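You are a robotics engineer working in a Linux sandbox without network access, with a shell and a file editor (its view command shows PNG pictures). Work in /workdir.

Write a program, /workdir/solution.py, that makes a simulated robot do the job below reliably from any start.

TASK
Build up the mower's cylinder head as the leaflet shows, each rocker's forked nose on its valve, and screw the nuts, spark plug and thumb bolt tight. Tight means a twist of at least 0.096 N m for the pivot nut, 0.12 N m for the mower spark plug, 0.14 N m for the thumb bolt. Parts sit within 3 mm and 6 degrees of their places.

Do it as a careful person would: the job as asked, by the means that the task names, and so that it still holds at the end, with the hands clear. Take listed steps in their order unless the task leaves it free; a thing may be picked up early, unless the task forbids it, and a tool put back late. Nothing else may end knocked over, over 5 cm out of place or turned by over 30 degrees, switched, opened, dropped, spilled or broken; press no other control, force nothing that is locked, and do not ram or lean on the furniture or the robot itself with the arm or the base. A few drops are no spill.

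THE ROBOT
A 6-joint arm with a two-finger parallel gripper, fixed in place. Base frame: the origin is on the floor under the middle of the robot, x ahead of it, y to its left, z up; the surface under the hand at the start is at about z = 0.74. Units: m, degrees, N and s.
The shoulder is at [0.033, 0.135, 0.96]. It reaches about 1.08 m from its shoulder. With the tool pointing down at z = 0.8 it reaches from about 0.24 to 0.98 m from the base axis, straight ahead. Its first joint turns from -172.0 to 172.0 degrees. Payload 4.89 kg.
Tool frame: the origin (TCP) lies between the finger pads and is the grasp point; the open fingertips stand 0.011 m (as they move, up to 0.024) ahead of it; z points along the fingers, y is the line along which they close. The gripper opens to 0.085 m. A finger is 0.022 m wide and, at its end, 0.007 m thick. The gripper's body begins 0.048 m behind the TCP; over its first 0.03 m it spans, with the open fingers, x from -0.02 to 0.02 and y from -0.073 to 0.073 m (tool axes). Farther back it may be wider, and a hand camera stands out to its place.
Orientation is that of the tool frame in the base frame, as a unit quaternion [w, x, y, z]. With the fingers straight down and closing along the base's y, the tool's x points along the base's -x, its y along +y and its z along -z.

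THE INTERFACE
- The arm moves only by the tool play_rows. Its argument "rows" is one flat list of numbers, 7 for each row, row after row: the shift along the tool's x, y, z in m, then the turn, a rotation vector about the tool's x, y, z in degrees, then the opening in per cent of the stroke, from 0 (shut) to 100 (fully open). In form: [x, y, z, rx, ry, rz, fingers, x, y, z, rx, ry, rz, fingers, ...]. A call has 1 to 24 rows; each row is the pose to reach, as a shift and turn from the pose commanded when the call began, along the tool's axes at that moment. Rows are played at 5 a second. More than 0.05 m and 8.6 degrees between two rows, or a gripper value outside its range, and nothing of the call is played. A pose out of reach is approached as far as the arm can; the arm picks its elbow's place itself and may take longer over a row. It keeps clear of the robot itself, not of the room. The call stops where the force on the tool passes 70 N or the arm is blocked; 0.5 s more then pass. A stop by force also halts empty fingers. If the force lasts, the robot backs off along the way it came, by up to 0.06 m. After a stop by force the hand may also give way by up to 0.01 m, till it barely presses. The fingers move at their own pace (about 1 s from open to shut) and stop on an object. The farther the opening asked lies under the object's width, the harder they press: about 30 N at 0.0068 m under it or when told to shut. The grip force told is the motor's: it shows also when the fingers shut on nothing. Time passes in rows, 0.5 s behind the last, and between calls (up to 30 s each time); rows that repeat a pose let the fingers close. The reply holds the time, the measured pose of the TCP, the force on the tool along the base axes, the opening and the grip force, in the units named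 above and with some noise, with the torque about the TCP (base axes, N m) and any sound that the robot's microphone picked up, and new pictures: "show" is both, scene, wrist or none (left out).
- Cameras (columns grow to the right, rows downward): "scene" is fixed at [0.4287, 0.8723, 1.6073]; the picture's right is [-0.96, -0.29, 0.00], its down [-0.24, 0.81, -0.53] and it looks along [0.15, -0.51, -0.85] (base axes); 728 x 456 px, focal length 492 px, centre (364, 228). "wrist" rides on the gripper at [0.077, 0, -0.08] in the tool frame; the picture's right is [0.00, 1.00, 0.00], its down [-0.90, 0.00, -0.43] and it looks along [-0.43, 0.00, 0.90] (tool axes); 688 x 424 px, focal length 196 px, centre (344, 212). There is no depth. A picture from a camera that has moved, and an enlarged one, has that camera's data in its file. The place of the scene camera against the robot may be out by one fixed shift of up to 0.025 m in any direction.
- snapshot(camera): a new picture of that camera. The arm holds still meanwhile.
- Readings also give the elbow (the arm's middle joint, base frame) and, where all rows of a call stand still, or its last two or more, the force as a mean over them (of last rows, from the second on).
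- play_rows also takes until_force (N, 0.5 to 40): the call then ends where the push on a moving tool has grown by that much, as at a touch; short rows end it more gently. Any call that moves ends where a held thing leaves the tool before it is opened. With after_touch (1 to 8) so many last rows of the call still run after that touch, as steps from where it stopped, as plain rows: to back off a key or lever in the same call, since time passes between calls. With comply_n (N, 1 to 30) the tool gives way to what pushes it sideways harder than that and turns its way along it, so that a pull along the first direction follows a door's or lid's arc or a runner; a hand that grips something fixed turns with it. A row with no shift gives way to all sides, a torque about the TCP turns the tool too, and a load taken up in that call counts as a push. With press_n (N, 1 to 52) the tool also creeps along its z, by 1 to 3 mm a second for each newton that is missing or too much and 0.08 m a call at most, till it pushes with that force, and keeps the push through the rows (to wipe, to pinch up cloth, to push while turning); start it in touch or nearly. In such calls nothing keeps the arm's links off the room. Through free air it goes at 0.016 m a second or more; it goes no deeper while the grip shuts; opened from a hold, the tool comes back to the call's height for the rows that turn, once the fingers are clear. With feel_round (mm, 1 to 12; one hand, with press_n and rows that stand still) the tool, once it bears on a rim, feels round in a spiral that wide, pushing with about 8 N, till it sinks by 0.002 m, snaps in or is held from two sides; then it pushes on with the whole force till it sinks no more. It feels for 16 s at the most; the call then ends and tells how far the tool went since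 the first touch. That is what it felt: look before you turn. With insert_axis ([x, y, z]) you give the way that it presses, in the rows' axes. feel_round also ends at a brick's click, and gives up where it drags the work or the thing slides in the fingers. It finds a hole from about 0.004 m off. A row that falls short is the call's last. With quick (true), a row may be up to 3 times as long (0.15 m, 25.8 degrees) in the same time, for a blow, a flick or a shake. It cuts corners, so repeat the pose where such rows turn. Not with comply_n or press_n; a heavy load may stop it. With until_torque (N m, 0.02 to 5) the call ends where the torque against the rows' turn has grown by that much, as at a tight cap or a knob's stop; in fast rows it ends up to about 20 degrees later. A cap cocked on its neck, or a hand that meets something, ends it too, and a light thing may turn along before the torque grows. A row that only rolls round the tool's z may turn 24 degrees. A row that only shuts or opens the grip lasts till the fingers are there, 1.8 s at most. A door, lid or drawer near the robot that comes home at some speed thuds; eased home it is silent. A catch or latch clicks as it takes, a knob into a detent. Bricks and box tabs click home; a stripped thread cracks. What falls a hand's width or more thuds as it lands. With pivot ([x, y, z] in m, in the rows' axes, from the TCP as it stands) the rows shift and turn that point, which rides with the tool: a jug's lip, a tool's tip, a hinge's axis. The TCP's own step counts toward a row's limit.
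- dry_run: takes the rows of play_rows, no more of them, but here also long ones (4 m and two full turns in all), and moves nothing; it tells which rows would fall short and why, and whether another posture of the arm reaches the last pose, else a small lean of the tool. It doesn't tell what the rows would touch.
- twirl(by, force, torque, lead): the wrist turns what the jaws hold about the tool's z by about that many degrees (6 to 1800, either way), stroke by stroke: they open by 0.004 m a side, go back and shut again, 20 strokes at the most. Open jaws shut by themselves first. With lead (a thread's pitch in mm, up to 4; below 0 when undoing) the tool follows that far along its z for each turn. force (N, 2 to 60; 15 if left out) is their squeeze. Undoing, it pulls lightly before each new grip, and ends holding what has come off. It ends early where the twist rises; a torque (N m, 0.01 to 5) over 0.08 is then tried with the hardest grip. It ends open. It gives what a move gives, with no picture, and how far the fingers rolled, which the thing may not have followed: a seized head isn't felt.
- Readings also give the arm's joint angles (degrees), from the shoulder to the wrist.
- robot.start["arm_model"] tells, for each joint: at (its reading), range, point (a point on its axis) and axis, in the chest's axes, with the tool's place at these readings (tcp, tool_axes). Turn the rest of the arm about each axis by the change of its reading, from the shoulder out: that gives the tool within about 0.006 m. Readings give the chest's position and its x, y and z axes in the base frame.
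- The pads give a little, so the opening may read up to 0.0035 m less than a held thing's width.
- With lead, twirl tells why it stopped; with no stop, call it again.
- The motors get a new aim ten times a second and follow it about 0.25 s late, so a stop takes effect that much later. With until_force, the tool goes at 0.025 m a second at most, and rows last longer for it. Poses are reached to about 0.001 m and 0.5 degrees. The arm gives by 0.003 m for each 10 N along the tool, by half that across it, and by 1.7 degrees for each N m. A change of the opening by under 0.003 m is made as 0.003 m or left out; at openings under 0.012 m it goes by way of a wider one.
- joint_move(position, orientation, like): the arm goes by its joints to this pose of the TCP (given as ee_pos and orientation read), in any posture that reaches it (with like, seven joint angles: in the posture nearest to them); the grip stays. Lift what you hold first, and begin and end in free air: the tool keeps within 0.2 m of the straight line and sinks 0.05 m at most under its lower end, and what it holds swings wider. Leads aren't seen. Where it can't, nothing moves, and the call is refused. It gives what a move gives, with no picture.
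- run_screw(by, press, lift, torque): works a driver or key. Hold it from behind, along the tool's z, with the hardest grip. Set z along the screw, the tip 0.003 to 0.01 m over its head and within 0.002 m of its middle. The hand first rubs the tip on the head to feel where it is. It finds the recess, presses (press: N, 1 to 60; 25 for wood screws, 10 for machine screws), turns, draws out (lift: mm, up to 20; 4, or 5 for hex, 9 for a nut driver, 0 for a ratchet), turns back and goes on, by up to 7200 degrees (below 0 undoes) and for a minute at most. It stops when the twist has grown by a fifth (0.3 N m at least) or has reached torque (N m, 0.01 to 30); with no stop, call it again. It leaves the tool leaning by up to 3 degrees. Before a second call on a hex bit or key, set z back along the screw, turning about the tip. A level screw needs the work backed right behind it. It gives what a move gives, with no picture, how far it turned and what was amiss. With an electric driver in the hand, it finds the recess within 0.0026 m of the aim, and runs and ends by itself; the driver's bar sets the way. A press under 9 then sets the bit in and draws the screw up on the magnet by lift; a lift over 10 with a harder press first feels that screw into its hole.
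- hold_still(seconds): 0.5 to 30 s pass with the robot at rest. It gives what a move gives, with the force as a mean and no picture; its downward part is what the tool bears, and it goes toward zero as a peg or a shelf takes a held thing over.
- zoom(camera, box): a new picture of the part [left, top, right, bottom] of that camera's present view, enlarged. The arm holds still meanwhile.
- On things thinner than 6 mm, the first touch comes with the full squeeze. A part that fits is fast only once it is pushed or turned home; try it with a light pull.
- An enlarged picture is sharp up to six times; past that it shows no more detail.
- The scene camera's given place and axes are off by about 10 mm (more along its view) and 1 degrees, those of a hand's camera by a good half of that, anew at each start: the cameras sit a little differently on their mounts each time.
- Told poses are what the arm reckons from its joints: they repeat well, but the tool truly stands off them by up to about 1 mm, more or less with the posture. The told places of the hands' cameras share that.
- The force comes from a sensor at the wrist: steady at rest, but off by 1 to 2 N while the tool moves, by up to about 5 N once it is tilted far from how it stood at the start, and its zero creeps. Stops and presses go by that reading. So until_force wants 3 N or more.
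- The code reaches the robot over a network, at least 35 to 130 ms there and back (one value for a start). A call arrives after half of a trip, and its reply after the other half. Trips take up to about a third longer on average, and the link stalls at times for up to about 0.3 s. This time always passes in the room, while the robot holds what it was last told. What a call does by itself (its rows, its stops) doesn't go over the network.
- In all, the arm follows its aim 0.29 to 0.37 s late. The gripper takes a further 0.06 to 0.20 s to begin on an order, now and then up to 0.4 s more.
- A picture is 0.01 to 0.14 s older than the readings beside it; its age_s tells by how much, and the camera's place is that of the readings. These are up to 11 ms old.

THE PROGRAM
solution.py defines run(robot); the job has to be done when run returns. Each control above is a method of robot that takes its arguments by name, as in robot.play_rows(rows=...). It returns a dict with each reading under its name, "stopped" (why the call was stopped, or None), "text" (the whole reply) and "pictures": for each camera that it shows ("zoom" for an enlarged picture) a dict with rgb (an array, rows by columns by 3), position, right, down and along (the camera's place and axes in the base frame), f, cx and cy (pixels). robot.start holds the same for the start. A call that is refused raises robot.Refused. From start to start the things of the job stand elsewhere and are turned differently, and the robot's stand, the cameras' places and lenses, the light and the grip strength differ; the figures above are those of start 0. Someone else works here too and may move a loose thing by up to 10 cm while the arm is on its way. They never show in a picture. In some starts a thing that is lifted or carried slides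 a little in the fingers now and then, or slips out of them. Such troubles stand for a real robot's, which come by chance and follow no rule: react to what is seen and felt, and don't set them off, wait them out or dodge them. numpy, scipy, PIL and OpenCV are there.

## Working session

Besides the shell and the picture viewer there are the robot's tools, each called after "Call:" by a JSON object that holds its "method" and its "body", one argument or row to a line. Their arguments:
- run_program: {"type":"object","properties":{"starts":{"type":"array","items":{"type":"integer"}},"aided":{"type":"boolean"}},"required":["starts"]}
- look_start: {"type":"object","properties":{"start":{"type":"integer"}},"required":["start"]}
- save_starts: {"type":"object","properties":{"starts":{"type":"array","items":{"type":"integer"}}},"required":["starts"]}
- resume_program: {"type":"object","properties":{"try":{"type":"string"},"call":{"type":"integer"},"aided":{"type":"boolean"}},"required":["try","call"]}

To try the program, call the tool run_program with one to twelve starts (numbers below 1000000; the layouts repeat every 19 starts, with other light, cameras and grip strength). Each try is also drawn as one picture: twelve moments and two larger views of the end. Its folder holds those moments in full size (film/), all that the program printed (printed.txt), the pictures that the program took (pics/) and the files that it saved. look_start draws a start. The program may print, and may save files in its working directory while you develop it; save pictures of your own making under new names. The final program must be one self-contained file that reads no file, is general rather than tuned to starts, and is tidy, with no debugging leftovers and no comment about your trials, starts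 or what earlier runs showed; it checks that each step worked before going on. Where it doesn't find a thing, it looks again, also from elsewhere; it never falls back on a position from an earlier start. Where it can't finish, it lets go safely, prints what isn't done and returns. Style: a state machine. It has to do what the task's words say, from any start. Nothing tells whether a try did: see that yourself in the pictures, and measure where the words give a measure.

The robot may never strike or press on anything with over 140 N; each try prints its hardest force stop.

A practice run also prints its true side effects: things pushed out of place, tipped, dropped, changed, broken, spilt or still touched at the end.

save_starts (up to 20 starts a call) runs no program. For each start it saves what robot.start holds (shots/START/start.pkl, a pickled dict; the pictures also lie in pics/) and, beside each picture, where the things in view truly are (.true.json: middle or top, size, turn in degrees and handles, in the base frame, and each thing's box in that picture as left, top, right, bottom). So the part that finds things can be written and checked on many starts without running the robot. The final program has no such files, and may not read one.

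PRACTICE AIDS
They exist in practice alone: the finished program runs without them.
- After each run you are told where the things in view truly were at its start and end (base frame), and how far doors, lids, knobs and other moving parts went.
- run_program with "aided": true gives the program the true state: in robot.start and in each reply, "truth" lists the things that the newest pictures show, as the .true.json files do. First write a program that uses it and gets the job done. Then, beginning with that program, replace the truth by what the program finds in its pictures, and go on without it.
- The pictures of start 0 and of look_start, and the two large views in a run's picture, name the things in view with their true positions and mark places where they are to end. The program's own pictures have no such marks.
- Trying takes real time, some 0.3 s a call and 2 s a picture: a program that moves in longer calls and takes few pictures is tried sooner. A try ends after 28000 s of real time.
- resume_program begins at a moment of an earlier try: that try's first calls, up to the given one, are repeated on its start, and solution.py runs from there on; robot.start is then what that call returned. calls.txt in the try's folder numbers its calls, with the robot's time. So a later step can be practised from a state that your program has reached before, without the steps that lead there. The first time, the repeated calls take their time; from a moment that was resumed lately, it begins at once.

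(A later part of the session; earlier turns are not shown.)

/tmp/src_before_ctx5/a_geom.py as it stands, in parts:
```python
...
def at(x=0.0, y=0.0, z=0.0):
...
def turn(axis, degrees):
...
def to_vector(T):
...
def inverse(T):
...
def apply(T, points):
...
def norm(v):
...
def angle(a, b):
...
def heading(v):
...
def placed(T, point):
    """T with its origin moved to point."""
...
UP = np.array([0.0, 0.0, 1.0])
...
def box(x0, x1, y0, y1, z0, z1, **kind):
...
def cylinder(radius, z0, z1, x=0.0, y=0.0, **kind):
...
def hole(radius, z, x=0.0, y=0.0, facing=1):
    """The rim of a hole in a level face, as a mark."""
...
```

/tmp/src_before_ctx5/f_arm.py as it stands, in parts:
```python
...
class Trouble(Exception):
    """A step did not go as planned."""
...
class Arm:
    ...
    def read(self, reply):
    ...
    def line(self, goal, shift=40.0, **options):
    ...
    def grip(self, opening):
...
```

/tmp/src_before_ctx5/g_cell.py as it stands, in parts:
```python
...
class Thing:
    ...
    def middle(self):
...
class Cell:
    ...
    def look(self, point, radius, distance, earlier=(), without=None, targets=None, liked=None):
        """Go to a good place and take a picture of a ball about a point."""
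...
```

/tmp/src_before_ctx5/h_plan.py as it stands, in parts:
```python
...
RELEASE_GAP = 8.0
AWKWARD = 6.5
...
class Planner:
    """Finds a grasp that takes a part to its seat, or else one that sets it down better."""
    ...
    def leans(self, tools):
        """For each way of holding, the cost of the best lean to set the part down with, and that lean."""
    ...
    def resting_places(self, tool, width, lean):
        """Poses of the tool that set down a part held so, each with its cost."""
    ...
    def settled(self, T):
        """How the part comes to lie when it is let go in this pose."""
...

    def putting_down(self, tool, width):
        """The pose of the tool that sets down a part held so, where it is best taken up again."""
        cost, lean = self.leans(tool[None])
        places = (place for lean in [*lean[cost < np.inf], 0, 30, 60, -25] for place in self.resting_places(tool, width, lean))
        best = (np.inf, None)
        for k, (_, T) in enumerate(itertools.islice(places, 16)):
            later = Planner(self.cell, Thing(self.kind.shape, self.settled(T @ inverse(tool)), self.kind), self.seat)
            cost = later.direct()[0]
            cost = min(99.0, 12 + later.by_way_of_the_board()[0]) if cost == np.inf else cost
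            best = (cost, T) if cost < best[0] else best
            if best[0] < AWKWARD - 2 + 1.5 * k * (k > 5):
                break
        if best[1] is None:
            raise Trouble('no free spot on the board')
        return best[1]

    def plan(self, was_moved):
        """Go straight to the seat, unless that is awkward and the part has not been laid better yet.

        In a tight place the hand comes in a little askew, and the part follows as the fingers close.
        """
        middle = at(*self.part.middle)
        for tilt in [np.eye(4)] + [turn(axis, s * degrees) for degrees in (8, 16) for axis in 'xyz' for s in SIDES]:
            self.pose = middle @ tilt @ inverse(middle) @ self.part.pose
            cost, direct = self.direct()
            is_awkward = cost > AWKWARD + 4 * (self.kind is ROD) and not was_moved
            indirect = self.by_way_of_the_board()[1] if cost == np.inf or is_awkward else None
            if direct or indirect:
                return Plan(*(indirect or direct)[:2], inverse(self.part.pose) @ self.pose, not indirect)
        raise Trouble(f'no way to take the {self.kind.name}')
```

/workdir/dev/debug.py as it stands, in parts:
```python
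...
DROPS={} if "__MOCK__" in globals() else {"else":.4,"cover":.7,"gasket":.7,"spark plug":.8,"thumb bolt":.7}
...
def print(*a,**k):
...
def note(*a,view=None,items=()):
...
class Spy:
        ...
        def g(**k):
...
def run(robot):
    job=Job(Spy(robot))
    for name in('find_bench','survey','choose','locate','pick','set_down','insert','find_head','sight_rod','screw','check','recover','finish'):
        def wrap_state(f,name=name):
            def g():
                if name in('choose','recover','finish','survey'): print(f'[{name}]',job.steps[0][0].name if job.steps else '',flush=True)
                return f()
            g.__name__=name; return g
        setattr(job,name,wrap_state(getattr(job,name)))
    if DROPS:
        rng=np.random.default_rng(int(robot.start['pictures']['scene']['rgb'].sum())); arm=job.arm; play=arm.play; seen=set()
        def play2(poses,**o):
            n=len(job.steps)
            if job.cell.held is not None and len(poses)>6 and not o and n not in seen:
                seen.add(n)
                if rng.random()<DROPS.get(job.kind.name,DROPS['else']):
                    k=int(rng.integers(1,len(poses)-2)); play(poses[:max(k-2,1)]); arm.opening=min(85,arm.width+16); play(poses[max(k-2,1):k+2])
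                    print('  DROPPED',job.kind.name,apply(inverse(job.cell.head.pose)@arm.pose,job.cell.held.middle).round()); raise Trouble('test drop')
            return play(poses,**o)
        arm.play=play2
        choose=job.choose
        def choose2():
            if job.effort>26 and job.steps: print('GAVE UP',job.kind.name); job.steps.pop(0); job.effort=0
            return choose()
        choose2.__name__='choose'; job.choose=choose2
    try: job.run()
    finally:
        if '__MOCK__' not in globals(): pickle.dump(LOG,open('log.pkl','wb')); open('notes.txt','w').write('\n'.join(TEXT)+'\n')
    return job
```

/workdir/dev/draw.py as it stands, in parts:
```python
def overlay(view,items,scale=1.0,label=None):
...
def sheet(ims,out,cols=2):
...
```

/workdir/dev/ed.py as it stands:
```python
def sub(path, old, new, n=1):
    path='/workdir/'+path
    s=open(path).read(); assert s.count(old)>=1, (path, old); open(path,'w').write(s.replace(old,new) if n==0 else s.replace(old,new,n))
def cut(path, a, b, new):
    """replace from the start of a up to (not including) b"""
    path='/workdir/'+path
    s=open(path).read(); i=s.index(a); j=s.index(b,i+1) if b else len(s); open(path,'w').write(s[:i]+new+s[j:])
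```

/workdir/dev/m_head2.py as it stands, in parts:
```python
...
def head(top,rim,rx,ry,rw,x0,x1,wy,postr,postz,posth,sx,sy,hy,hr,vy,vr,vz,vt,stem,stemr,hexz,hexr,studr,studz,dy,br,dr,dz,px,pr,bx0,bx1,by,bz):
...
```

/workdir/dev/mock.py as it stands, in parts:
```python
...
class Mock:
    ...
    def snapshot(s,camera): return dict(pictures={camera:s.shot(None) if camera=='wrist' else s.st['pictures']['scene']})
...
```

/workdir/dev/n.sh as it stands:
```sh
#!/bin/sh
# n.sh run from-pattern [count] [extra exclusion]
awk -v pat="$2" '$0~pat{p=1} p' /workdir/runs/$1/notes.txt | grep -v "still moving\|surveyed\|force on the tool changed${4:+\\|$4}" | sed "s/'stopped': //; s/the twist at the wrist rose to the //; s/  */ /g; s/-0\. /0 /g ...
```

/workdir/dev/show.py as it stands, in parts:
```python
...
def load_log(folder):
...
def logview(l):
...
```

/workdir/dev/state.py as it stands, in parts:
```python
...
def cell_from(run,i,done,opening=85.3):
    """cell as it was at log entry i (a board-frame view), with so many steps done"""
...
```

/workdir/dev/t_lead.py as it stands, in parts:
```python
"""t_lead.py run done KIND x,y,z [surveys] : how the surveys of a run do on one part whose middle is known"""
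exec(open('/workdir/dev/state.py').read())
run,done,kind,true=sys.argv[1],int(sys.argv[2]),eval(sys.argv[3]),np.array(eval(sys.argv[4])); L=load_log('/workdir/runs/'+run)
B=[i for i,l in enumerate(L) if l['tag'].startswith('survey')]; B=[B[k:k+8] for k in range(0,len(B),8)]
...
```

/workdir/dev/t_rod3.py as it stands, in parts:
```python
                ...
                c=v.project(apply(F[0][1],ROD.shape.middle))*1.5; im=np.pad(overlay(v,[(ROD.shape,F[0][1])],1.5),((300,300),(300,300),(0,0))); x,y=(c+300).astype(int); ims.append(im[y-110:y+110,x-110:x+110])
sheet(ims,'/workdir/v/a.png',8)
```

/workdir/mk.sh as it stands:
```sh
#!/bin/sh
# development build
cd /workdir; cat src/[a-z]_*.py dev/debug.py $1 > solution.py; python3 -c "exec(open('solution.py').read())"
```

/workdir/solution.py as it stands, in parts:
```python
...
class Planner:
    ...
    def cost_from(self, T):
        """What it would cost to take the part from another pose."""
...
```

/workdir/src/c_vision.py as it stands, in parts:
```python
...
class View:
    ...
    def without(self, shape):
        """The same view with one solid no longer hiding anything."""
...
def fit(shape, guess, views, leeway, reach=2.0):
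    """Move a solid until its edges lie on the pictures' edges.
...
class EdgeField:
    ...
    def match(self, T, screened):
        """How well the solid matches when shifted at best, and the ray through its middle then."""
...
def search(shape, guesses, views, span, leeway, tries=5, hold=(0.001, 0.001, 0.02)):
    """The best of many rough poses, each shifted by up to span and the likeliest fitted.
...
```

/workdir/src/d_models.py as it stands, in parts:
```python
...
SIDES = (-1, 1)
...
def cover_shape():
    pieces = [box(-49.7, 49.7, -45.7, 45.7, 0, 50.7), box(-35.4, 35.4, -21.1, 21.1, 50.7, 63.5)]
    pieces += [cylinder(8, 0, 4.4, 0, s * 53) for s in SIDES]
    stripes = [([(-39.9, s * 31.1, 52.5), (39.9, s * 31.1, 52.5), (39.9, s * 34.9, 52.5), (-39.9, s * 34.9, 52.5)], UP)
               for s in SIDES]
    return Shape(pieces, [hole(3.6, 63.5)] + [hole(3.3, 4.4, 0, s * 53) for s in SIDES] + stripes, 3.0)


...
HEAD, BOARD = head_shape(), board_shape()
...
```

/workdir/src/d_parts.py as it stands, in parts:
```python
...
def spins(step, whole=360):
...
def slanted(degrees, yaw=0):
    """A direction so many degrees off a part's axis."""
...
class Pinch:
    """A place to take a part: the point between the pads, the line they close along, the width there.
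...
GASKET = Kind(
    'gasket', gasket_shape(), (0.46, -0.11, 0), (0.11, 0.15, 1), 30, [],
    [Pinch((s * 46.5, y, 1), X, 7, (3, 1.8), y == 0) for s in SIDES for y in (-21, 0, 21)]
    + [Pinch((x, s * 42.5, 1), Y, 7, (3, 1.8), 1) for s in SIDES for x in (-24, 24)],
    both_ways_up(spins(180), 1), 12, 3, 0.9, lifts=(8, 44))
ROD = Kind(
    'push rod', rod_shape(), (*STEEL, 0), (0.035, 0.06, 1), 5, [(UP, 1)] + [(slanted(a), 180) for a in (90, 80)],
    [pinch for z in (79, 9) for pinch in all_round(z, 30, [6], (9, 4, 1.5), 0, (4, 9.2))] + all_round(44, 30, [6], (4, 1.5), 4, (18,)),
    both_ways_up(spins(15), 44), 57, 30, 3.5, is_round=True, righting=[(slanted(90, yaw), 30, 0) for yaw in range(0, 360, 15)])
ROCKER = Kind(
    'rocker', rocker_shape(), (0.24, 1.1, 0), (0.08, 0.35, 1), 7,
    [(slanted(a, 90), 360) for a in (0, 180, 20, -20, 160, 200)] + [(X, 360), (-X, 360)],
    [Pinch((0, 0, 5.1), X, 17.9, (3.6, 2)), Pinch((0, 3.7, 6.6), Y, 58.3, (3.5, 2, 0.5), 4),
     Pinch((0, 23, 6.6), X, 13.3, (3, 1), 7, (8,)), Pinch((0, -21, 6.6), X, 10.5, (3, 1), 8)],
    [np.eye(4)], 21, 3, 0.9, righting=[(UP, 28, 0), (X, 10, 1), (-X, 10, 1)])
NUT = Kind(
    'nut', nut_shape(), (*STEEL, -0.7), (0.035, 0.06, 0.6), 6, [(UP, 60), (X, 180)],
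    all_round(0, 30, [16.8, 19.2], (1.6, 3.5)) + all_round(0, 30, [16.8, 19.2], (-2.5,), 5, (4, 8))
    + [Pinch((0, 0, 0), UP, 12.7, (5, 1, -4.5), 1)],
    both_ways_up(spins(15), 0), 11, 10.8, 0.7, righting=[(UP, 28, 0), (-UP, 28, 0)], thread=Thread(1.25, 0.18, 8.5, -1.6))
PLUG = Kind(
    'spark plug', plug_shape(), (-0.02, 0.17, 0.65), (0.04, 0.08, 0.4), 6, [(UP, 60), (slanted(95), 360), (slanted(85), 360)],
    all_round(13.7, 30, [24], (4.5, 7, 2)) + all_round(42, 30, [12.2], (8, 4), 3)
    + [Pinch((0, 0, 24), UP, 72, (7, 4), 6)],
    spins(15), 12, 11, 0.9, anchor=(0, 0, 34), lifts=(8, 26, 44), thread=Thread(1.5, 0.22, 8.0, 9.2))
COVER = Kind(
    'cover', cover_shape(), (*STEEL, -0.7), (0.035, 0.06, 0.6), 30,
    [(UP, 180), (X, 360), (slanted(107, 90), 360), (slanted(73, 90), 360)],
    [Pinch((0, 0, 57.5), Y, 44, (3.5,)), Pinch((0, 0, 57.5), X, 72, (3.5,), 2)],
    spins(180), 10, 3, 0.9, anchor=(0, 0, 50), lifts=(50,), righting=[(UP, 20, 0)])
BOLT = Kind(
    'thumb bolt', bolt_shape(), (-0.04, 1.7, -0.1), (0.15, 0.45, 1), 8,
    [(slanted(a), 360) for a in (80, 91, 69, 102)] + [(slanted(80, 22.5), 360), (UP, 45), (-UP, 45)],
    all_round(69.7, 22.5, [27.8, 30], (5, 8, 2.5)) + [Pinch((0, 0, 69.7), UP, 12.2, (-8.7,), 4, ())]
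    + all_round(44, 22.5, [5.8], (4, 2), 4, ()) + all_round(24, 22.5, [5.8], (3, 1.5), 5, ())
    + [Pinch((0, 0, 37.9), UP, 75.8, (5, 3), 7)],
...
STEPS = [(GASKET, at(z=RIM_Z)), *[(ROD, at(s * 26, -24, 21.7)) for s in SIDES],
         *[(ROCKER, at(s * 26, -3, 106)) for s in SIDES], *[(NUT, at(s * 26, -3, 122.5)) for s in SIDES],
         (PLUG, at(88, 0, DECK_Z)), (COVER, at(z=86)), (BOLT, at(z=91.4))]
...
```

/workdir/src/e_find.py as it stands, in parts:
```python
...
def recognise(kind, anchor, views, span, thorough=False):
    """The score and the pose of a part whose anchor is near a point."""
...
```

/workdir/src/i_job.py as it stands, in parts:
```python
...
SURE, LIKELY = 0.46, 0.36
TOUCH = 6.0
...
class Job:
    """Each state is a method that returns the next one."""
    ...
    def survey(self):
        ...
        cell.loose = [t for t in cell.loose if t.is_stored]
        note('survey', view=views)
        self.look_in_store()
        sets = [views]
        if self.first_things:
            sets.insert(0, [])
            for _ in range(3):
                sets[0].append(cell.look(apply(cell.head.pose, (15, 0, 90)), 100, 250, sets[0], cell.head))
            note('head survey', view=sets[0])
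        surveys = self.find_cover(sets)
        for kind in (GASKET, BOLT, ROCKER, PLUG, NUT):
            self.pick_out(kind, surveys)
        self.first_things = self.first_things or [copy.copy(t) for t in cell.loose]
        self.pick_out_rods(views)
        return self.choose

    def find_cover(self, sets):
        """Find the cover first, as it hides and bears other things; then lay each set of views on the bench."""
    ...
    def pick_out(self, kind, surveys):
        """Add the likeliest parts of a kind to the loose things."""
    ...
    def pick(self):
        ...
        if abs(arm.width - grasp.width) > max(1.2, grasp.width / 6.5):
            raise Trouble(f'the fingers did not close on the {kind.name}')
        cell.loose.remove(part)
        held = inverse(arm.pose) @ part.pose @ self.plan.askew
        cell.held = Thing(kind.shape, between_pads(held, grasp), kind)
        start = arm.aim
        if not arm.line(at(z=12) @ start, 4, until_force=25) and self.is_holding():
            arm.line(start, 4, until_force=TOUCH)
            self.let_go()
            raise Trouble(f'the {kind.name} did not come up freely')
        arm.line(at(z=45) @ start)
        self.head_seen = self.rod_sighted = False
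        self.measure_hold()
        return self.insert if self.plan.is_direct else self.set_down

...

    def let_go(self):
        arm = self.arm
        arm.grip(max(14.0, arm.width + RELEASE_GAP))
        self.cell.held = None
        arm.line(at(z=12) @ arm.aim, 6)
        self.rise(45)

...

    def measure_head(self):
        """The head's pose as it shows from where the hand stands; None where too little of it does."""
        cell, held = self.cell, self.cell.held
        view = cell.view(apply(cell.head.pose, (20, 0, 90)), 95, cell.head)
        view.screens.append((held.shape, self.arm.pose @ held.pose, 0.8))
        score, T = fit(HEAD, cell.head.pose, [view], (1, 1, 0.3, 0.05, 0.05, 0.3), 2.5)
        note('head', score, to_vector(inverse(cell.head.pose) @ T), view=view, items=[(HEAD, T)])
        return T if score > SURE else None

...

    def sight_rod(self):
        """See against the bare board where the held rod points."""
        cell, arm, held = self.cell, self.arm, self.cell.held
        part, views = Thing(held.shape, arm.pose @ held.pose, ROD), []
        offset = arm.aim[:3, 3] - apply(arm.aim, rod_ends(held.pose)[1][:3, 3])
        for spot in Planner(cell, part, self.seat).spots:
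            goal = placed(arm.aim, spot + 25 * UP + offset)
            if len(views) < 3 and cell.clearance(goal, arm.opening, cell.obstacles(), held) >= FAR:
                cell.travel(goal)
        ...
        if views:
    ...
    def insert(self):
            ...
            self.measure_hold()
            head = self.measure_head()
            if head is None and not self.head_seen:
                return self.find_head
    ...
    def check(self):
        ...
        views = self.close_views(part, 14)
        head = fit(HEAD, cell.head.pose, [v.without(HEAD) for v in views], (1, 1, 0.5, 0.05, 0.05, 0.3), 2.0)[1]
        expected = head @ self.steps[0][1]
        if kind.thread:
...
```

```bash
cd /workdir && cat > /tmp/e5.py <<'EOF'
exec(open('/workdir/dev/ed.py').read())
H='src/h_plan.py'; J='src/i_job.py'; P='src/d_parts.py'; M='src/d_models.py'
sub(M,"""    pieces = [box(-49.7, 49.7, -45.7, 45.7, 0, 50.7), box(-35.4, 35.4, -21.1, 21.1, 50.7, 63.5)]
    pieces += [cylinder(8, 0, 4.4, 0, s * 53) for s in SIDES]
""","""    pieces = [box(-49.7, 49.7, -45.7, 45.7, 47.5, 50.7), box(-35.4, 35.4, -21.1, 21.1, 50.7, 63.5)]
    for s in SIDES:
        pieces += [box(-49.7, 49.7, s * 45.7, s * 42.5, 0, 47.5), box(s * 49.7, s * 46.5, -42.5, 42.5, 0, 47.5),
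                   cylinder(8, 0, 4.4, 0, s * 53)]
""")
sub(M,"[hole(3.6, 63.5)] + [hole(3.3, 4.4, 0, s * 53) for s in SIDES] + stripes, 3.0)","[hole(3.6, 63.5)] + ears + stripes, 3.0)")
sub(M,"    stripes = [(","    ears = [hole(3.3, z, 0, s * 53, facing) for s in SIDES for z, facing in ((4.4, 1), (0, -1))]\n    stripes = [(")
sub(P,"[(UP, 180), (X, 360), (slanted(107, 90), 360)","[(UP, 180), (-UP, 180), (X, 360), (slanted(107, 90), 360)")
sub(P,"""Pinch((0, 0, 57.5), X, 72, (3.5,), 2)],
    spins(180), 10, 3, 0.9, anchor=(0, 0, 50), lifts=(50,), righting=[(UP, 20, 0)])""","""Pinch((0, 0, 57.5), X, 72, (3.5,), 2)]
    + [Pinch((x, s * 44.1, 12), Y, 3.2, (10, 5), 6, ()) for s in SIDES for x in (-24, 24)]
    + [Pinch((s * 48.1, y, 12), X, 3.2, (10, 5), 6, ()) for s in SIDES for y in (-20, 20)],
    spins(180), 10, 3, 0.9, anchor=(0, 0, 50), lifts=(50,), righting=[(UP, 20, 0), (X, 14, 1), (-X, 14, 1)])""")
EOF
python3 /tmp/e5.py; sh mk.sh; cat > /tmp/g.py <<'EOF'
exec(open('/workdir/dev/state.py').read())
L=load_log('/workdir/runs/017_start109')
for i in (179,196):
    vs=[logview(L[k]) for k in(i,i+1)]; T0=L[i]['items'][0][1]; t=time.time()
    sc,T=recognise(COVER,np.array([230,-15,50.]) if i==196 else apply(T0,COVER.anchor),vs,32,i==179); print(sc,apply(T,COVER.shape.middle),angle(T[:3,2],UP),round(time.time()-t))
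sheet([overlay(v,[(COVER.shape,T)],.7,'') for v in vs],'/workdir/v/a.png',2)
c,_=cell_from('017_start109',196,7); c.seated=STEPS[:8]; c.loose=[t for t in c.loose if t.kind is BOLT]; part=Thing(COVER.shape,T,COVER); c.loose.append(part); seat=c.head.pose@STEPS[8][1]
for k in range(4):
    t=time.time(); P=Planner(c,part,seat); p=P.plan(k>0); print(p and (p.is_direct,p.grasp.width,p.grasp.tool[:3,3].round(),(part.pose@p.grasp.tool)[2,:3].round(2)),round(time.time()-t))
    if not p or p.is_direct: break
    P=Planner(c,part,seat); g=P.putting_down(p.grasp.tool,p.grasp.width); part.pose=P.settled(g@inverse(p.grasp.tool)); print('  down',g[2,:3].round(2),part.pose[2,:3].round(2),part.middle.round())
for run in('017_start112','017_start119'):
    L=load_log('/workdir/runs/'+run)
    for i,l in enumerate(L):
        if l['tag'].startswith(('located cover','check cover')) and L[i+1]['tag']==l['tag']:
            print(l['tag'],round(fit(COVER.shape,l['items'][0][1],[logview(L[k]) for k in(i,i+1)],(1,1,1,1,1,1),1)[0],2),end='; ')
EOF
timeout 400 python3 /tmp/g.py; echo; grep -h "located cover\|check cover" runs/017_start11[29]/notes.txt | cut -c1-25 | tr '\n' ' '; timeout 100 python3 dev/t_lead.py 017_start109 7 COVER 235,0,32 7,8 1
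```

```text
0.7074549819585336 [84.09 42.95 96.83] 39.524581187489595 14
0.22931293773171763 [239.8   17.36  12.14] 76.26044105682057 1
(True, 72, array([-0.,  4., 69.]), array([ 0.63, -0.02, -0.78])) 0
located cover 0.8; located cover 0.77; check cover 0.81; located cover 0.81; located cover 0.78; check cover 0.85; 
  . located cover 0.8 [17   . located cover 0.77 [1   . check cover 0.81 [ 0.   . located cover 0.81 [2   . located cover 0.78 [1   . check cover 0.85 [ 0. 
```

View /workdir/v/a.png

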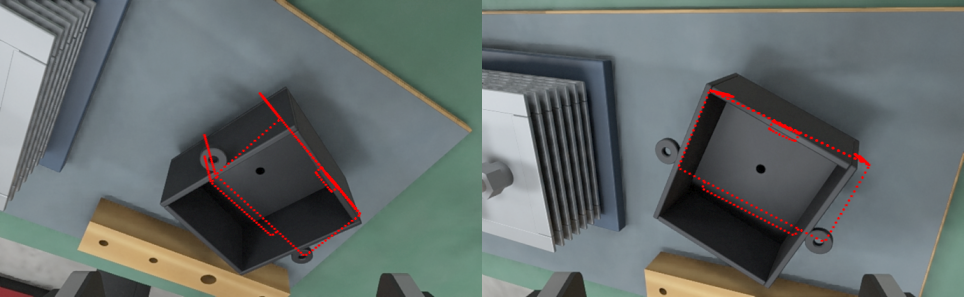

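```bash
cd /workdir && python3 - <<'EOF'
exec(open('/workdir/dev/ed.py').read())
sub('src/d_parts.py',"anchor=(0, 0, 50), lifts=(50,),","lifts=(34,),")
EOF
sed -i 's/np.array(\[230,-15,50.\])/np.array([230,-15,34.])/; /^for run in/,$d' /tmp/g.py; timeout 400 python3 /tmp/g.py
cat > dev/t_first.py <<'EOF'
"""t_first.py run... : first survey of each run again, against where the parts were located later"""
exec(open('/workdir/dev/state.py').read()); _n=note
for run in sys.argv[1:]:
    run=os.path.basename(run); L=load_log('/workdir/runs/'+run); idx=[i for i,l in enumerate(L) if l['tag'].startswith('survey')][:8]
    c,_=cell_from(run,idx[0],0); j=Job.__new__(Job); j.cell=c; j.steps=list(STEPS); j.false_leads=[]; c.loose=[t for t in c.loose if t.kind in(GASKET,ROD,PLUG)]
    extra=[]; c.look=lambda *a,**k: (extra.append(1),a[3][0])[1]; note=lambda *a,**k:None; t=time.time()
    S=j.find_cover([[logview(L[i]) for i in idx]])
    for kind in (GASKET,BOLT,ROCKER,PLUG,NUT): j.pick_out(kind,S)
    m=Mock(int(run.split('start')[1])%19); out=[]
    for b in m.bodies[4:]:
        p=apply(inverse(c.arm.frame)@b.T,b.S.middle); d=min([norm(t.middle-p) for t in c.loose if b.name in t.kind.name],default=999)
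        if d>7: out.append((b.name,round(d)))
    print(run[9:],out,len(extra),f'{time.time()-t:.0f}s',end='; ',flush=True)
EOF
ls -d runs/01[4567]* | xargs -n 7 -P2 timeout 560 python3 dev/t_first.py
```

```text
0.7059341633603936 [84.08 42.91 96.78] 39.527054121017954 15
0.7625925037589301 [232.9   15.46  31.39] 179.70515039131166 1
(False, 3.2, array([-29., -44.,  -1.]), array([-0.38, -0.  , -0.93])) 0
  down [-0.  0. -1.] [-0.01  0.   -1.  ] [249.  31.  32.]
(False, 3.2, array([-29., -44.,  -1.]), array([-0.38, -0.  , -0.93])) 0
  down [-0.  0. -1.] [-0.01  0.   -1.  ] [269.  31.  32.]
(False, 3.2, array([-29., -44.,  -1.]), array([-0.38, -0.  , -0.93])) 0
  down [-0.  0. -1.] [-0.01  0.   -1.  ] [269.  31.  32.]
(False, 3.2, array([-29., -44.,  -1.]), array([-0.38, -0.  , -0.93])) 0
  down [-0.  0. -1.] [-0.01  0.   -1.  ] [269.  31.  32.]
69 [] 0 8s; 57 [] 0 14s; 58 [] 0 16s; 70 [('bolt', 7)] 1 32s; 59 [('bolt', 17)] 1 24s; 71 [] 0 14s; 72 [('bolt', 13)] 0 17s; 60 [('rocker', 8), ('bolt', 8)] 1 28s; 73 [] 0 18s; 66 [('bolt', 14)] 0 15s; 74 [] 0 14s; 67 [] 1 15s; 68 [('rocker', 8)] 0 15s; 83 [] 0 15s; 75 [] 2 45s; 88 [('nut', 7)] 1 8s; 95 [] 0 15s; 100 [('bolt', 10)] 1 18s; 104 [('bolt', 14)] 0 14s; 109 [] 0 15s; 107 [('nut', 7)] 1 7s; 112 [] 0 13s; 90 [] 0 17s; 119 [('bolt', 11)] 1 17s; 93 [] 0 16s; 123 [('bolt', 13)] 0 14s; 
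```

```bash
cd /workdir && cat > /tmp/g.py <<'EOF'
exec(open('/workdir/dev/state.py').read())
c,_=cell_from('017_start109',196,7); c.seated=STEPS[:8]; c.loose=[t for t in c.loose if t.kind is BOLT]
T=at(232.9,15.5,63.5)@turn('z',float(sys.argv[1]))@turn('x',180); part=Thing(COVER.shape,T,COVER); c.loose.append(part); seat=c.head.pose@STEPS[8][1]
P=Planner(c,part,seat); p=P.plan(False); print(p.grasp.tool.round(2)); P=Planner(c,part,seat)
cost,lean=P.leans(p.grasp.tool[None]); print(cost,lean,len(P.spots))
for k,(cc,g) in enumerate(itertools.islice(P.resting_places(p.grasp.tool,3.2,lean[0]),6)):
    U=P.settled(g@inverse(p.grasp.tool)); print(round(cc,1),U[2,:3].round(2),U[:3,3].round(),P.cost_from(U))
EOF
timeout 300 python3 /tmp/g.py 66
```

```text
[[ -0.92  -0.     0.38 -29.3 ]
 [  0.    -1.    -0.    44.1 ]
 [  0.38   0.     0.92  -0.8 ]
 [  0.     0.     0.     1.  ]]
[14.12] [62.5] 4
0.0 [-1. -0.  0.] [280.  31.  50.] 33.54945677854174
0.0 [-1. -0.  0.] [271.   9.  50.] 33.549456778541746
0.1 [-1. -0.  0.] [340.  31.  50.] 4.74767657546672
0.1 [-1. -0.  0.] [286.   9.  50.] 33.549456778541746
0.1 [-1. -0.  0.] [331.   9.  50.] 33.549456778541746
0.2 [-1. -0.  0.] [220.  11.  50.] 33.54945677854174
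```

```bash
cd /workdir && cat > /tmp/e6.py <<'EOF'
exec(open('/workdir/dev/ed.py').read())
H='src/h_plan.py'; J='src/i_job.py'
cut(H,"    def putting_down(self, tool, width):","    def plan(self","""    def putting_down(self, tool, width):
        \"\"\"The pose of the tool that sets down a part held so, where it is best taken up again.\"\"\"
        costs, leans = self.leans(tool[None])
        for highest, lean in itertools.product((7, 25), [*leans[costs < np.inf], 0, 30, 60, -25]):
            best = (np.inf, None)
            for k, (_, T) in enumerate(itertools.islice(self.resting_places(tool, width, lean, highest), 16)):
                cost = self.cost_from(self.settled(T @ inverse(tool)))
                best = (cost, T) if cost < best[0] else best
                if best[0] < AWKWARD - 2 + 1.5 * k * (k > 5):
                    break
            if best[1] is not None:
                return best[1]
        raise Trouble('no free spot on the board')

""")
cut(J,"    def measure_head(self):","    def sight_rod(self):","""    def head_in(self, views, span=20):
        \"\"\"The head's pose as some views show it, or None; where it has been moved, that is kept in mind.\"\"\"
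        cell, head = self.cell, self.cell.head
        views = [v.without(HEAD) for v in views]
        for view in views if cell.held else []:
            view.screens.append((cell.held.shape, self.arm.pose @ cell.held.pose, 0.8))
        score, T = fit(HEAD, head.pose, views, (1, 1, 0.3, 0.05, 0.05, 0.3), 2.5)
        if score < SURE + 0.08:
            guesses = [head.pose @ turn('z', yaw) for yaw in np.arange(-span, span + 1, 5) * 0.4]
            moved_score, moved = search(HEAD, guesses, views, span, (6, 6, 0.05, 0.02, 0.02, 3), hold=(0.001, 0.001, 1000))
            score, T = (moved_score, moved) if moved_score > score + 0.05 else (score, T)
        note('head', score, to_vector(inverse(head.pose) @ T), view=views[0], items=[(HEAD, T)])
        if score < SURE:
            return None
        if norm(apply(T, HEAD.corners) - apply(head.pose, HEAD.corners)).max() > 2.2:
            head.pose = placed(turn('z', heading(T[:3, 0])), (*T[:2, 3], head.pose[2, 3]))
        return T

    def find_head(self):
        \"\"\"Look at the head from higher up, in case it has been moved.\"\"\"
        cell = self.cell
        for distance, span in ((400, 110), (280, 20)):
            view = cell.look(apply(cell.head.pose, (20, 0, 85)), 100 + span, distance, without=cell.head)
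            self.head_seen = self.head_in([view], span) is not None or self.head_seen
        if not self.head_seen:
            raise Trouble('the cylinder head is not to be seen')
        return self.insert

""")
sub(J,"            head = self.measure_head()\n","            head = self.head_in([cell.view(apply(cell.head.pose, (20, 0, 90)), 95)])\n")
sub(J,"""        head = fit(HEAD, cell.head.pose, [v.without(HEAD) for v in views], (1, 1, 0.5, 0.05, 0.05, 0.3), 2.0)[1]
""","""        head = self.head_in(views)
        head = cell.head.pose if head is None else head
""")
sub(J,"""            note('head survey', view=sets[0])
""","""            note('head survey', view=sets[0])
            self.head_in(sets[0], 60)
""")
EOF
python3 /tmp/e6.py; sh mk.sh; cat > /tmp/g.py <<'EOF'
exec(open('/workdir/dev/state.py').read())
import collections; R=collections.defaultdict(list)
for run in sys.argv[1:]:
    L=load_log('/workdir/runs/'+run); j=Job.__new__(Job); j.cell,_=cell_from(run,2,0); H=j.cell.head.pose; j.arm=j.cell.arm
    for i,l in enumerate(L[:-2]):
        n=2 if l['tag'].startswith('check') and L[i+1]['tag']==l['tag'] else 3 if l['tag'].startswith('head survey') and L[i+2]['tag']==l['tag'] else 1 if re.match(r'head \d',l['tag']) else 0
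        if n:
            j.cell.head.pose=H; out=[]; note=lambda *a,**k:out.append(a); t=time.time(); j.head_in([logview(L[i+k]) for k in range(n)],60 if n==3 else 20)
            R[l['tag'][:12] if n>1 else 'head'].append(f"{out[0][1]:.2f}"+('*'+str(out[0][2][[0,1,5]].round().astype(int)).replace(' ','_') if j.cell.head.pose is not H else '')+(f'({time.time()-t:.0f}s)' if time.time()-t>3 else ''))
for k,v in R.items(): print(k,' '.join(v))
EOF
sed -i '1a import re' /tmp/g.py; timeout 500 python3 /tmp/g.py 017_start109 > /tmp/o1 & timeout 500 python3 /tmp/g.py 017_start112 017_start119 > /tmp/o2; wait; cat /tmp/o1; echo; cat /tmp/o2
```

```text
check gasket 0.73 0.57
head survey 0.70 0.69 0.74 0.63*[_2_-3_-2] 0.62*[_2_-3_-3] 0.55*[_2_-3_-2] 0.62*[_2_-3_-3] 0.63*[_2_-3_-3] 0.62*[_2_-3_-3] 0.60*[_2_-3_-3] 0.62*[_2_-3_-3] 0.65*[_2_-3_-3] 0.63*[_2_-3_-3] 0.62*[_2_-3_-3] 0.65 0.70
head 0.70 0.69 0.78 0.75 0.78 0.72 0.77 0.68 0.60*[_2_-3_-2]
check push r 0.54 0.58
check rocker 0.58 0.51
check nut 0.52 0.44
check spark  0.57 0.49 0.48*[_1_-3_-2]
check cover 0.58*[_2_-3_-3]
check thumb  0.54*[_2_-3_-3] 0.55*[_2_-3_-3] 0.59

head survey 0.70 0.68 0.68 0.71 0.70 0.75 0.72 0.72 0.75 0.73 0.76
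head 0.73 0.69 0.72 0.71 0.77 0.74 0.76 0.75 0.85 0.90 0.69 0.72 0.77 0.70 0.73 0.73 0.74 0.81 0.76 0.86 0.72
check gasket 0.60 0.57
check push r 0.66 0.66 0.67 0.64 0.69
check rocker 0.56 0.56 0.72 0.52 0.61 0.55
check nut 0.57 0.53 0.50 0.61
check spark  0.55 0.70 0.62
check cover 0.33 0.32
check thumb  0.80 0.69 0.75 0.69
```

```bash
cd /workdir && cat > /tmp/e7.py <<'EOF'
exec(open('/workdir/dev/ed.py').read())
J='src/i_job.py'
sub(J,"def head_in(self, views, span=20):","def head_in(self, views, span=20, part=None):")
sub(J,"""        for view in views if cell.held else []:
            view.screens.append((cell.held.shape, self.arm.pose @ cell.held.pose, 0.8))
""","""        part = Thing(cell.held.shape, self.arm.pose @ cell.held.pose) if cell.held else part
        for view in views if part else []:
            view.screens.append((part.shape, part.pose, 0.8))
""")
sub(J,"        head = self.head_in(views)\n","        head = self.head_in(views, part=part)\n")
EOF
python3 /tmp/e7.py; sh mk.sh; cat > /tmp/g.py <<'EOF'
exec(open('/workdir/dev/state.py').read())
for kind,done,T in((BOLT,9,at(335,-30,75.8)@turn('x',180)),(BOLT,9,at(-150,-60,75.8)@turn('x',180)),(COVER,8,at(232.9,15.5,63.5)@turn('z',66)@turn('x',180)),(COVER,8,at(-232.9,-45.5,63.5)@turn('z',10)@turn('x',180))):
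    c,_=cell_from('017_start109',196,7); c.seated=STEPS[:done]; c.loose=[]; part=Thing(kind.shape,T,kind); c.loose.append(part); seat=c.head.pose@STEPS[done][1]; print(kind.name)
    for k in range(4):
        t=time.time(); P=Planner(c,part,seat); p=P.plan(k>0); print(' ',p and (p.is_direct,p.grasp.width,p.grasp.tool[:3,3].round(),(part.pose@p.grasp.tool)[2,:3].round(2)),round(time.time()-t))
        if not p or p.is_direct: break
        P=Planner(c,part,seat); g=P.putting_down(p.grasp.tool,p.grasp.width); part.pose=P.settled(g@inverse(p.grasp.tool)); print('    down',g[2,:3].round(2),part.pose[2,:3].round(2),part.middle.round(),round(time.time()-t))
EOF
timeout 500 python3 /tmp/g.py & timeout 500 python3 dev/t_plan.py 0 3 8 11 14 | grep bolt; wait
```

```text
thumb bolt
  (False, 5.8, array([13., 13., 36.]), array([ 0.92, -0.  , -0.38])) 2
    down [-0.5   0.   -0.87] [0.7  0.7  0.17] [309.  -9.   9.] 7
  (True, 27.8, array([ 6.,  6., 87.]), array([ 0.68,  0.  , -0.74])) 1
thumb bolt
  (False, 5.8, array([-0., 17., 34.]), array([ 0.87,  0.  , -0.5 ])) 1
    down [-0.57  0.   -0.82] [0.   0.98 0.17] [189.  -9.   9.] 7
  (True, 27.8, array([-0.,  8., 87.]), array([ 0.68,  0.  , -0.74])) 1
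cover
  (False, 3.2, array([-29.,  44.,  -1.]), array([-0.38, -0.  , -0.92])) 0
    down [ 0.89  0.   -0.46] [-1. -0.  0.] [309.  31.  50.] 3
  (True, 44, array([-8., -0., 74.]), array([ 0.79,  0.  , -0.61])) 0
cover
  (False, 3.2, array([-29.,  44.,  -1.]), array([-0.38, -0.  , -0.92])) 0
    down [ 0.89  0.   -0.46] [-1. -0.  0.] [229.  31.  50.] 3
  (False, 3.2, array([-32., -44.,   1.]), array([ 0.79,  0.  , -0.61])) 0
    down [ 0.77  0.   -0.64] [-1. -0.  0.] [309.  31.  50.] 3
  (True, 44, array([-8., -0., 74.]), array([ 0.79,  0.  , -0.61])) 0
  thumb bolt board cost 2.00 pen 1.4 w 27.8 open 42 tcp [-20.9   0.   69.7] pick [-2  0] put [10  0] room 1.0 11.1 2.2s
  thumb bolt board cost 0.04 pen 0.0 w 27.8 open 42 tcp [-18.3  -0.   72.1] pick [9 0] put [-3  0] room 9.0 10.1 0.9s
  thumb bolt board cost 0.42 pen 0.0 w 27.8 open 42 tcp [-18.3   0.   67.3] pick [19  0] put [17  0] room 2.8 7.4 3.3s
  thumb bolt board cost 4.05 pen 4.0 w 5.8 open 20 tcp [-19.8   0.   46.6] pick [4 0] put [2 0] room 5.7 5.8 2.2s
  thumb bolt direct cost 3.34 pen 0.0 w 27.8 open 42 tcp [-4.8 -0.  87.5] pick [64  0] put [-15   0] room 3.1 4.6 0.1s
```

```bash
cd /workdir && sed -n 1,30p src/b_kin.py; awk '$2>1745 && $2<1775' runs/017_start109/calls.txt | tr '\n' ';'; python3 - <<'EOF'
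exec(open('/workdir/dev/ed.py').read())
D='dev/debug.py'
sub(D,"    job=Job(Spy(robot))\n","""    resumed=robot.start.get('time',0)>5
    if resumed:
        builtins.print('start keys',sorted(robot.start)); robot.start['pictures']={**robot.snapshot(camera='wrist')['pictures'],**robot.snapshot(camera='scene')['pictures']}
    job=Job(Spy(robot))
    if resumed: job.cell.seated=STEPS[:RESUME_DONE]; job.steps=STEPS[RESUME_DONE:]; DROPS.clear()
""")
sub(D,"LOG=[];","RESUME_DONE=8\nLOG=[];")
EOF
sh mk.sh
```

```text
# ---------------------------------------------------------------- the arm's kinematics

class Kinematics:
    """Closed-form kinematics for the posture that the arm starts in (base frame)."""

    def __init__(self, start):
        model, used = start['arm_model'], [0, 1, 3, 4, 5, 6]
        points = 1000 * (np.array(model['point'])[used] + start['chest position'])
        tcp = 1000 * (np.array(model['tcp']) + start['chest position'])
        axes = np.array(model['axis'])[used]
        side = axes[1]
        flat = points - np.outer((points - points[0]) @ side, side)
        self.limits = np.array(model['range'])[used]
        self.origin = np.r_[points[0, :2], points[1, 2]]
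        self.upper, self.fore = norm(flat[2] - flat[1]), norm(flat[3] - flat[2])
        self.offset = (points[4] - points[0]) @ side
        self.wrist = abs((points[5] - points[4]) @ axes[4])
        self.hand = (tcp - points[4]) @ axes[5]

    def frames(self, q):
        """The frames at the elbow, at the two wrist joints and at the TCP."""
        shoulder = at(*self.origin) @ turn('z', q[0]) @ turn('y', q[1])
        elbow = shoulder @ at(z=self.upper) @ turn('y', q[2])
        wrist1 = elbow @ at(z=self.fore) @ turn('y', -q[3])
        wrist2 = wrist1 @ at(self.wrist, self.offset) @ turn('x', 90 - q[4]) @ DOWNWARD
        return elbow, wrist1, wrist2, wrist2 @ turn('z', q[5]) @ at(z=self.hand)

    def joints(self, T, margin=3.0):
724 1748.3 s play_rows;725 1749.2 s play_rows;726 1750.2 s play_rows;727 1751.5 s play_rows;728 1752.8 s play_rows;729 1754.3 s play_rows;730 1758.2 s play_rows;731 1758.3 s zoom;732 1760.6 s play_rows;733 1760.7 s zoom;734 1763.5 s play_rows;735 1763.5 s zoom;736 1766.3 s play_rows;737 1766.3 s zoom;738 1768.9 s play_rows;739 1768.9 s zoom;740 1771.3 s play_rows;741 1771.3 s zoom;742 1773.9 s play_rows;743 1773.9 s zoom;
```

Call:
{"method": "resume_program", "body": {
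  "try": "017_start109",
  "call": 731,
  "aided": true
}}

```text
start 109: the program ran to its end; ended at 2892 s after 483 calls; force stops 0; side effects: none; picture: runs/018_start109/film.png
truly, at the start (base frame, m): cover gasket middle [0.827, 0.55, 0.762], turned -90.0 degrees; push rod middle [0.704, 0.135, 0.799], turned -90.0 degrees; rocker arm middle [0.677, 0.62, 0.758], turned 111.0 degrees; push rod middle [0.704, 0.089, 0.799], turned -90.0 degrees; rocker arm middle [0.723, 0.474, 0.758], turned 166.0 degrees; valve cover middle [0.851, -0.031, 0.784], turned 179.0 degrees; pivot nut middle [0.678, 0.382, 0.758], turned 91.0 degrees; pivot nut middle [0.869, 0.442, 0.758], turned 54.0 degrees; mower spark plug middle [0.702, 0.035, 0.806], turned -90.0 degrees; thumb bolt middle [0.669, -0.034, 0.762], turned -80.0 degrees
truly, at the end (base frame, m): cover gasket middle [0.824, 0.318, 0.837], turned -93.0 degrees; push rod middle [0.801, 0.346, 0.817], turned -93.0 degrees; rocker arm middle [0.824, 0.292, 0.864], turned -92.0 degrees; push rod middle [0.799, 0.293, 0.817], turned -93.0 degrees; rocker arm middle [0.826, 0.344, 0.864], turned -92.0 degrees; valve cover middle [0.876, 0.041, 0.784], turned -170.0 degrees; pivot nut middle [0.82, 0.292, 0.874], turned 80.0 degrees; pivot nut middle [0.822, 0.344, 0.874], turned -161.0 degrees; mower spark plug middle [0.82, 0.23, 0.855], turned -77.0 degrees; thumb bolt middle [0.671, -0.034, 0.761], turned -15.0 degrees; mower cylinder head middle [0.823, 0.291, 0.815], turned -93.0 degrees; red tape gun middle [1.015, -0.175, 0.769], turned 0.0 degrees; engine board middle [0.792, 0.3, 0.761], turned -90.0 degrees
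start keys ['1.92 times; it has an f, cx and cy of its own', 'arm_model', 'chest axes', 'chest position', 'ee_pos', 'elbow', 'force', 'grip_force', 'joint angles', 'orientation', 'pictures', 'stopped', 'text', 'time', 'truth', 'width', 'wrist_torque']
not done: cover
```

```bash
cd /workdir; d=$(ls -d runs/* | tail -1); echo $d; sh dev/n.sh $(basename $d) calibration 80 'survey #' | cut -c1-140
```

```text
runs/018_start109
 . calibration 0.18 5 [-0.3 -0.48 2.05 -0.08 -0.12 -0.41] #0
[survey] cover
[choose] cover
 . located cover 0.7 [227.07 15.22 32.14] 179.49 #9
 . truth - mine [-0.1 -0.3 -0.2] tilt 180 180 yaw -180
 . plan False opening 17.2 up in tool [-0.38 0. -0.92] penalty 6.0 askew [0. 0. 0.]
 . last look 0.79 [-0.61 -0.03 0.01 0. 0.01 0.12] #11
 . gripped 4.2 3.2 short 1.9
 . hold 0.72 [-0.07 0.46 -0.29] [0.08 0.07 -0.18] 0.54 [0.22 2.82 -0.11] [0.64 -0.17 0.56] #12
 . truth - mine [-1. -1.2 -0.4] tilt 180 180 yaw 179
 . set down -0.1 up in tool [0.89 0. -0.46] up in part [1. 0 0.]
 . located cover 0.22 [263.27 -8.55 71.95] 67.41 #13
locate: the cover is not where it was
[recover] cover
[survey] cover
 . head 0.71 [-0.18 -0.18 -0.29 0.01 0.02 -0.01] #26
[choose] cover
 . located cover 0.75 [214.02 55.72 32.6 ] 179.81 #27
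 . truth - mine [-1. 0.3 -0.6] tilt 180 180 yaw 0
 . plan False opening 17.2 up in tool [-0.38 0 -0.92] penalty 6.0 askew [0. 0. 0.]
 . last look 0.67 [0.06 -0.02 0.11 0 -0.01 0.06] #29
 . gripped 4.2 3.2 short 2.39
 . hold 0.74 [0.12 0.24 -0.18] [-0.57 -0.07 0.05] 0.75 [0.04 0.25 -0.25] [-0.64 0.02 0.17] #30
 . truth - mine [-1.1 -0.1 -0.7] tilt 180 179 yaw 0
 . set down 0.06 up in tool [0.89 0. -0.46] up in part [-1. 0. 0.]
 . located cover 0.25 [260.7 23.98 65.16] 70.97 #31
locate: the cover is not where it was
[recover] cover
[survey] cover
 . head 0.73 [-0.05 -0.01 0.19 0.02 0.01 -0.04] #44
[choose] cover
 . located cover 0.74 [233.62 50.31 32.68] 179.85 #45
 . truth - mine [-0.6 -0.3 -0.7] tilt 180 180 yaw 0
 . plan False opening 17.2 up in tool [-0.38 0 -0.92] penalty 6.0 askew [0. 0. 0.]
 . last look 0.75 [-0.11 0.09 0.09 -0.01 0.01 0.11] #47
 . gripped 4.2 3.2 short 2.36
 . hold 0.8 [-0.27 0.19 0.09] [-0.03 0.28 0.13] 0.54 [-0.15 3.12 0.13] [0.19 0.26 2.17] #48
 . truth - mine [-0.7 -0.5 -0.3] tilt 180 180 yaw 0
 . set down 0.48 up in tool [0.89 0. -0.46] up in part [1. 0 0.]
 . located cover 0.78 [274.85 52.24 31.93] 179.91 #49
 . truth - mine [-0.8 -0.3 0.1] tilt 180 180 yaw 180
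 . plan False opening 17.2 up in tool [-0.38 0 -0.92] penalty 6.0 askew [0. 0. 0.]
 . last look 0.79 [-0.65 -0.12 -0.07 0 0.01 0.06] #51
 . gripped 4.2 3.2 short 2.46
 . hold 0.75 [-0.13 0.28 0.14] [0.14 0.16 -0.11] 0.51 [0.23 3.53 0.27] [0.44 -0.01 2.31] #52
 . truth - mine [-1.3 -0.2 0.1] tilt 180 180 yaw -180
 . set down 0.6 up in tool [0.89 0. -0.46] up in part [1. 0 0.]
 . located cover 0.29 [235.44 60.36 34.07] 178.15 #53
locate: the cover is not where it was
[recover] cover
[survey] cover
 . head 0.71 [0 -0.1 -0.23 0.01 0.01 -0.04] #66
[choose] cover
 . located cover 0.77 [241.33 65.9 32.49] 179.88 #67
 . truth - mine [-0.3 0.1 -0.5] tilt 180 180 yaw 0
 . plan False opening 17.2 up in tool [-0.38 0. -0.92] penalty 6.0 askew [0. 0. 0.]
 . last look 0.77 [-0.06 -0.1 0. 0. 0.01 0.02] #69
pick: the fingers met something 3 mm too early
[recover] cover
[survey] cover
 . head 0.69 [0.1 0.09 -0.45 0.02 -0.01 0 ] #81
[choose] cover
 . located cover 0.76 [241.18 65.9 32.48] 179.54 #82
 . truth - mine [-0.1 0.2 -0.5] tilt 180 180 yaw 0
 . plan False opening 17.2 up in tool [-0.38 0 -0.92] penalty 6.0 askew [0. 0. 0.]
 . last look 0.78 [-0.29 -0.25 0.04 0 0.02 -0.01] #84
pick: the fingers met something 3 mm too early
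[recover] cover
[survey] cover
 . head 0.71 [-0.17 -0.15 -0.31 0.01 0.02 -0.02] #96
[choose] cover
 . located cover 0.77 [241.11 66.06 32.33] 179.89 #97
 . truth - mine [-0.1 -0.1 -0.3] tilt 180 180 yaw 0
 . plan False opening 17.2 up in tool [-0.13 0 -0.99] penalty 6.0 askew [0. 0. 0.]
 . last look 0.7 [0.18 -0.08 -0.01 0 0. -0.09] #99
pick: the fingers met something 3 mm too early
[recover] cover
[survey] cover
 . head 0.74 [-0.16 -0.16 -0.15 0.02 0.01 -0.05] #111
[choose] cover
```

```bash
cd /workdir && cat > /tmp/e8.py <<'EOF'
exec(open('/workdir/dev/ed.py').read())
J='src/i_job.py'; P='src/d_parts.py'; M='src/d_models.py'
sub(P,"Pinch((x, s * 44.1, 12), Y, 3.2, (10, 5), 6, ())","Pinch((x, s * 43.7, 10), Y, 4, (6, 3), 6, ())")
sub(P,"Pinch((s * 48.1, y, 12), X, 3.2, (10, 5), 6, ())","Pinch((s * 47.7, y, 10), X, 4, (6, 3), 6, ())")
sub(M,"s * 45.7, s * 42.5, 0, 47.5), box(s * 49.7, s * 46.5, -42.5, 42.5, 0, 47.5)","s * 45.7, s * 41.8, 0, 47), box(s * 49.7, s * 45.8, -41.8, 41.8, 0, 47)")
sub(M,"45.7, 47.5, 50.7)","45.7, 47, 50.7)")
sub(J,"""        self.let_go()
        cell.loose.append(part)
""","""        self.let_go(25 * (held.kind is COVER))
        cell.loose.append(part)
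""")
sub(J,"""    def let_go(self):
        arm = self.arm
        arm.grip(max(14.0, arm.width + RELEASE_GAP))
        self.cell.held = None
        arm.line(at(z=12) @ arm.aim, 6)
""","""    def let_go(self, back=0.0):
        \"\"\"Open the fingers, draw them back along themselves by some way, and go up.\"\"\"
        arm = self.arm
        arm.grip(max(14.0, arm.width + RELEASE_GAP))
        self.cell.held = None
        if back:
            arm.line(arm.aim @ at(z=-back), 6, until_force=TOUCH + 4)
        arm.line(at(z=12) @ arm.aim, 6)
""")
sub('dev/debug.py',"job.effort>26","job.effort>(16 if resumed else 26)")
sub('dev/debug.py',"builtins.print('start keys',sorted(robot.start)); ","")
sub('dev/debug.py',"DROPS.clear()","DROPS.update({k:0 for k in DROPS})")
EOF
python3 /tmp/e8.py; sh mk.sh
```

```text
(no output)
```

Call:
{"method": "resume_program", "body": {
  "try": "017_start109",
  "call": 731,
  "aided": true
}}

```text
start 109: the program ran to its end; ended at 2603 s after 360 calls; force stops 0; side effects: none; picture: runs/019_start109/film.png
truly, at the start (base frame, m): cover gasket middle [0.827, 0.55, 0.762], turned -90.0 degrees; push rod middle [0.704, 0.135, 0.799], turned -90.0 degrees; rocker arm middle [0.677, 0.62, 0.758], turned 111.0 degrees; push rod middle [0.704, 0.089, 0.799], turned -90.0 degrees; rocker arm middle [0.723, 0.474, 0.758], turned 166.0 degrees; valve cover middle [0.851, -0.031, 0.784], turned 179.0 degrees; pivot nut middle [0.678, 0.382, 0.758], turned 91.0 degrees; pivot nut middle [0.869, 0.442, 0.758], turned 54.0 degrees; mower spark plug middle [0.702, 0.035, 0.806], turned -90.0 degrees; thumb bolt middle [0.669, -0.034, 0.762], turned -80.0 degrees
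truly, at the end (base frame, m): cover gasket middle [0.824, 0.318, 0.837], turned -93.0 degrees; push rod middle [0.801, 0.346, 0.817], turned -93.0 degrees; rocker arm middle [0.824, 0.292, 0.864], turned -92.0 degrees; push rod middle [0.799, 0.293, 0.817], turned -93.0 degrees; rocker arm middle [0.826, 0.344, 0.864], turned -92.0 degrees; valve cover middle [0.817, 0.004, 0.802], turned -166.0 degrees; pivot nut middle [0.82, 0.292, 0.874], turned 80.0 degrees; pivot nut middle [0.822, 0.344, 0.874], turned -161.0 degrees; mower spark plug middle [0.82, 0.23, 0.855], turned -77.0 degrees; thumb bolt middle [0.758, -0.016, 0.79], turned 84.0 degrees; mower cylinder head middle [0.823, 0.291, 0.815], turned -93.0 degrees; engine board middle [0.792, 0.3, 0.761], turned -90.0 degrees; engine leaflet middle [1.084, 0.387, 0.873], turned -83.0 degrees
```

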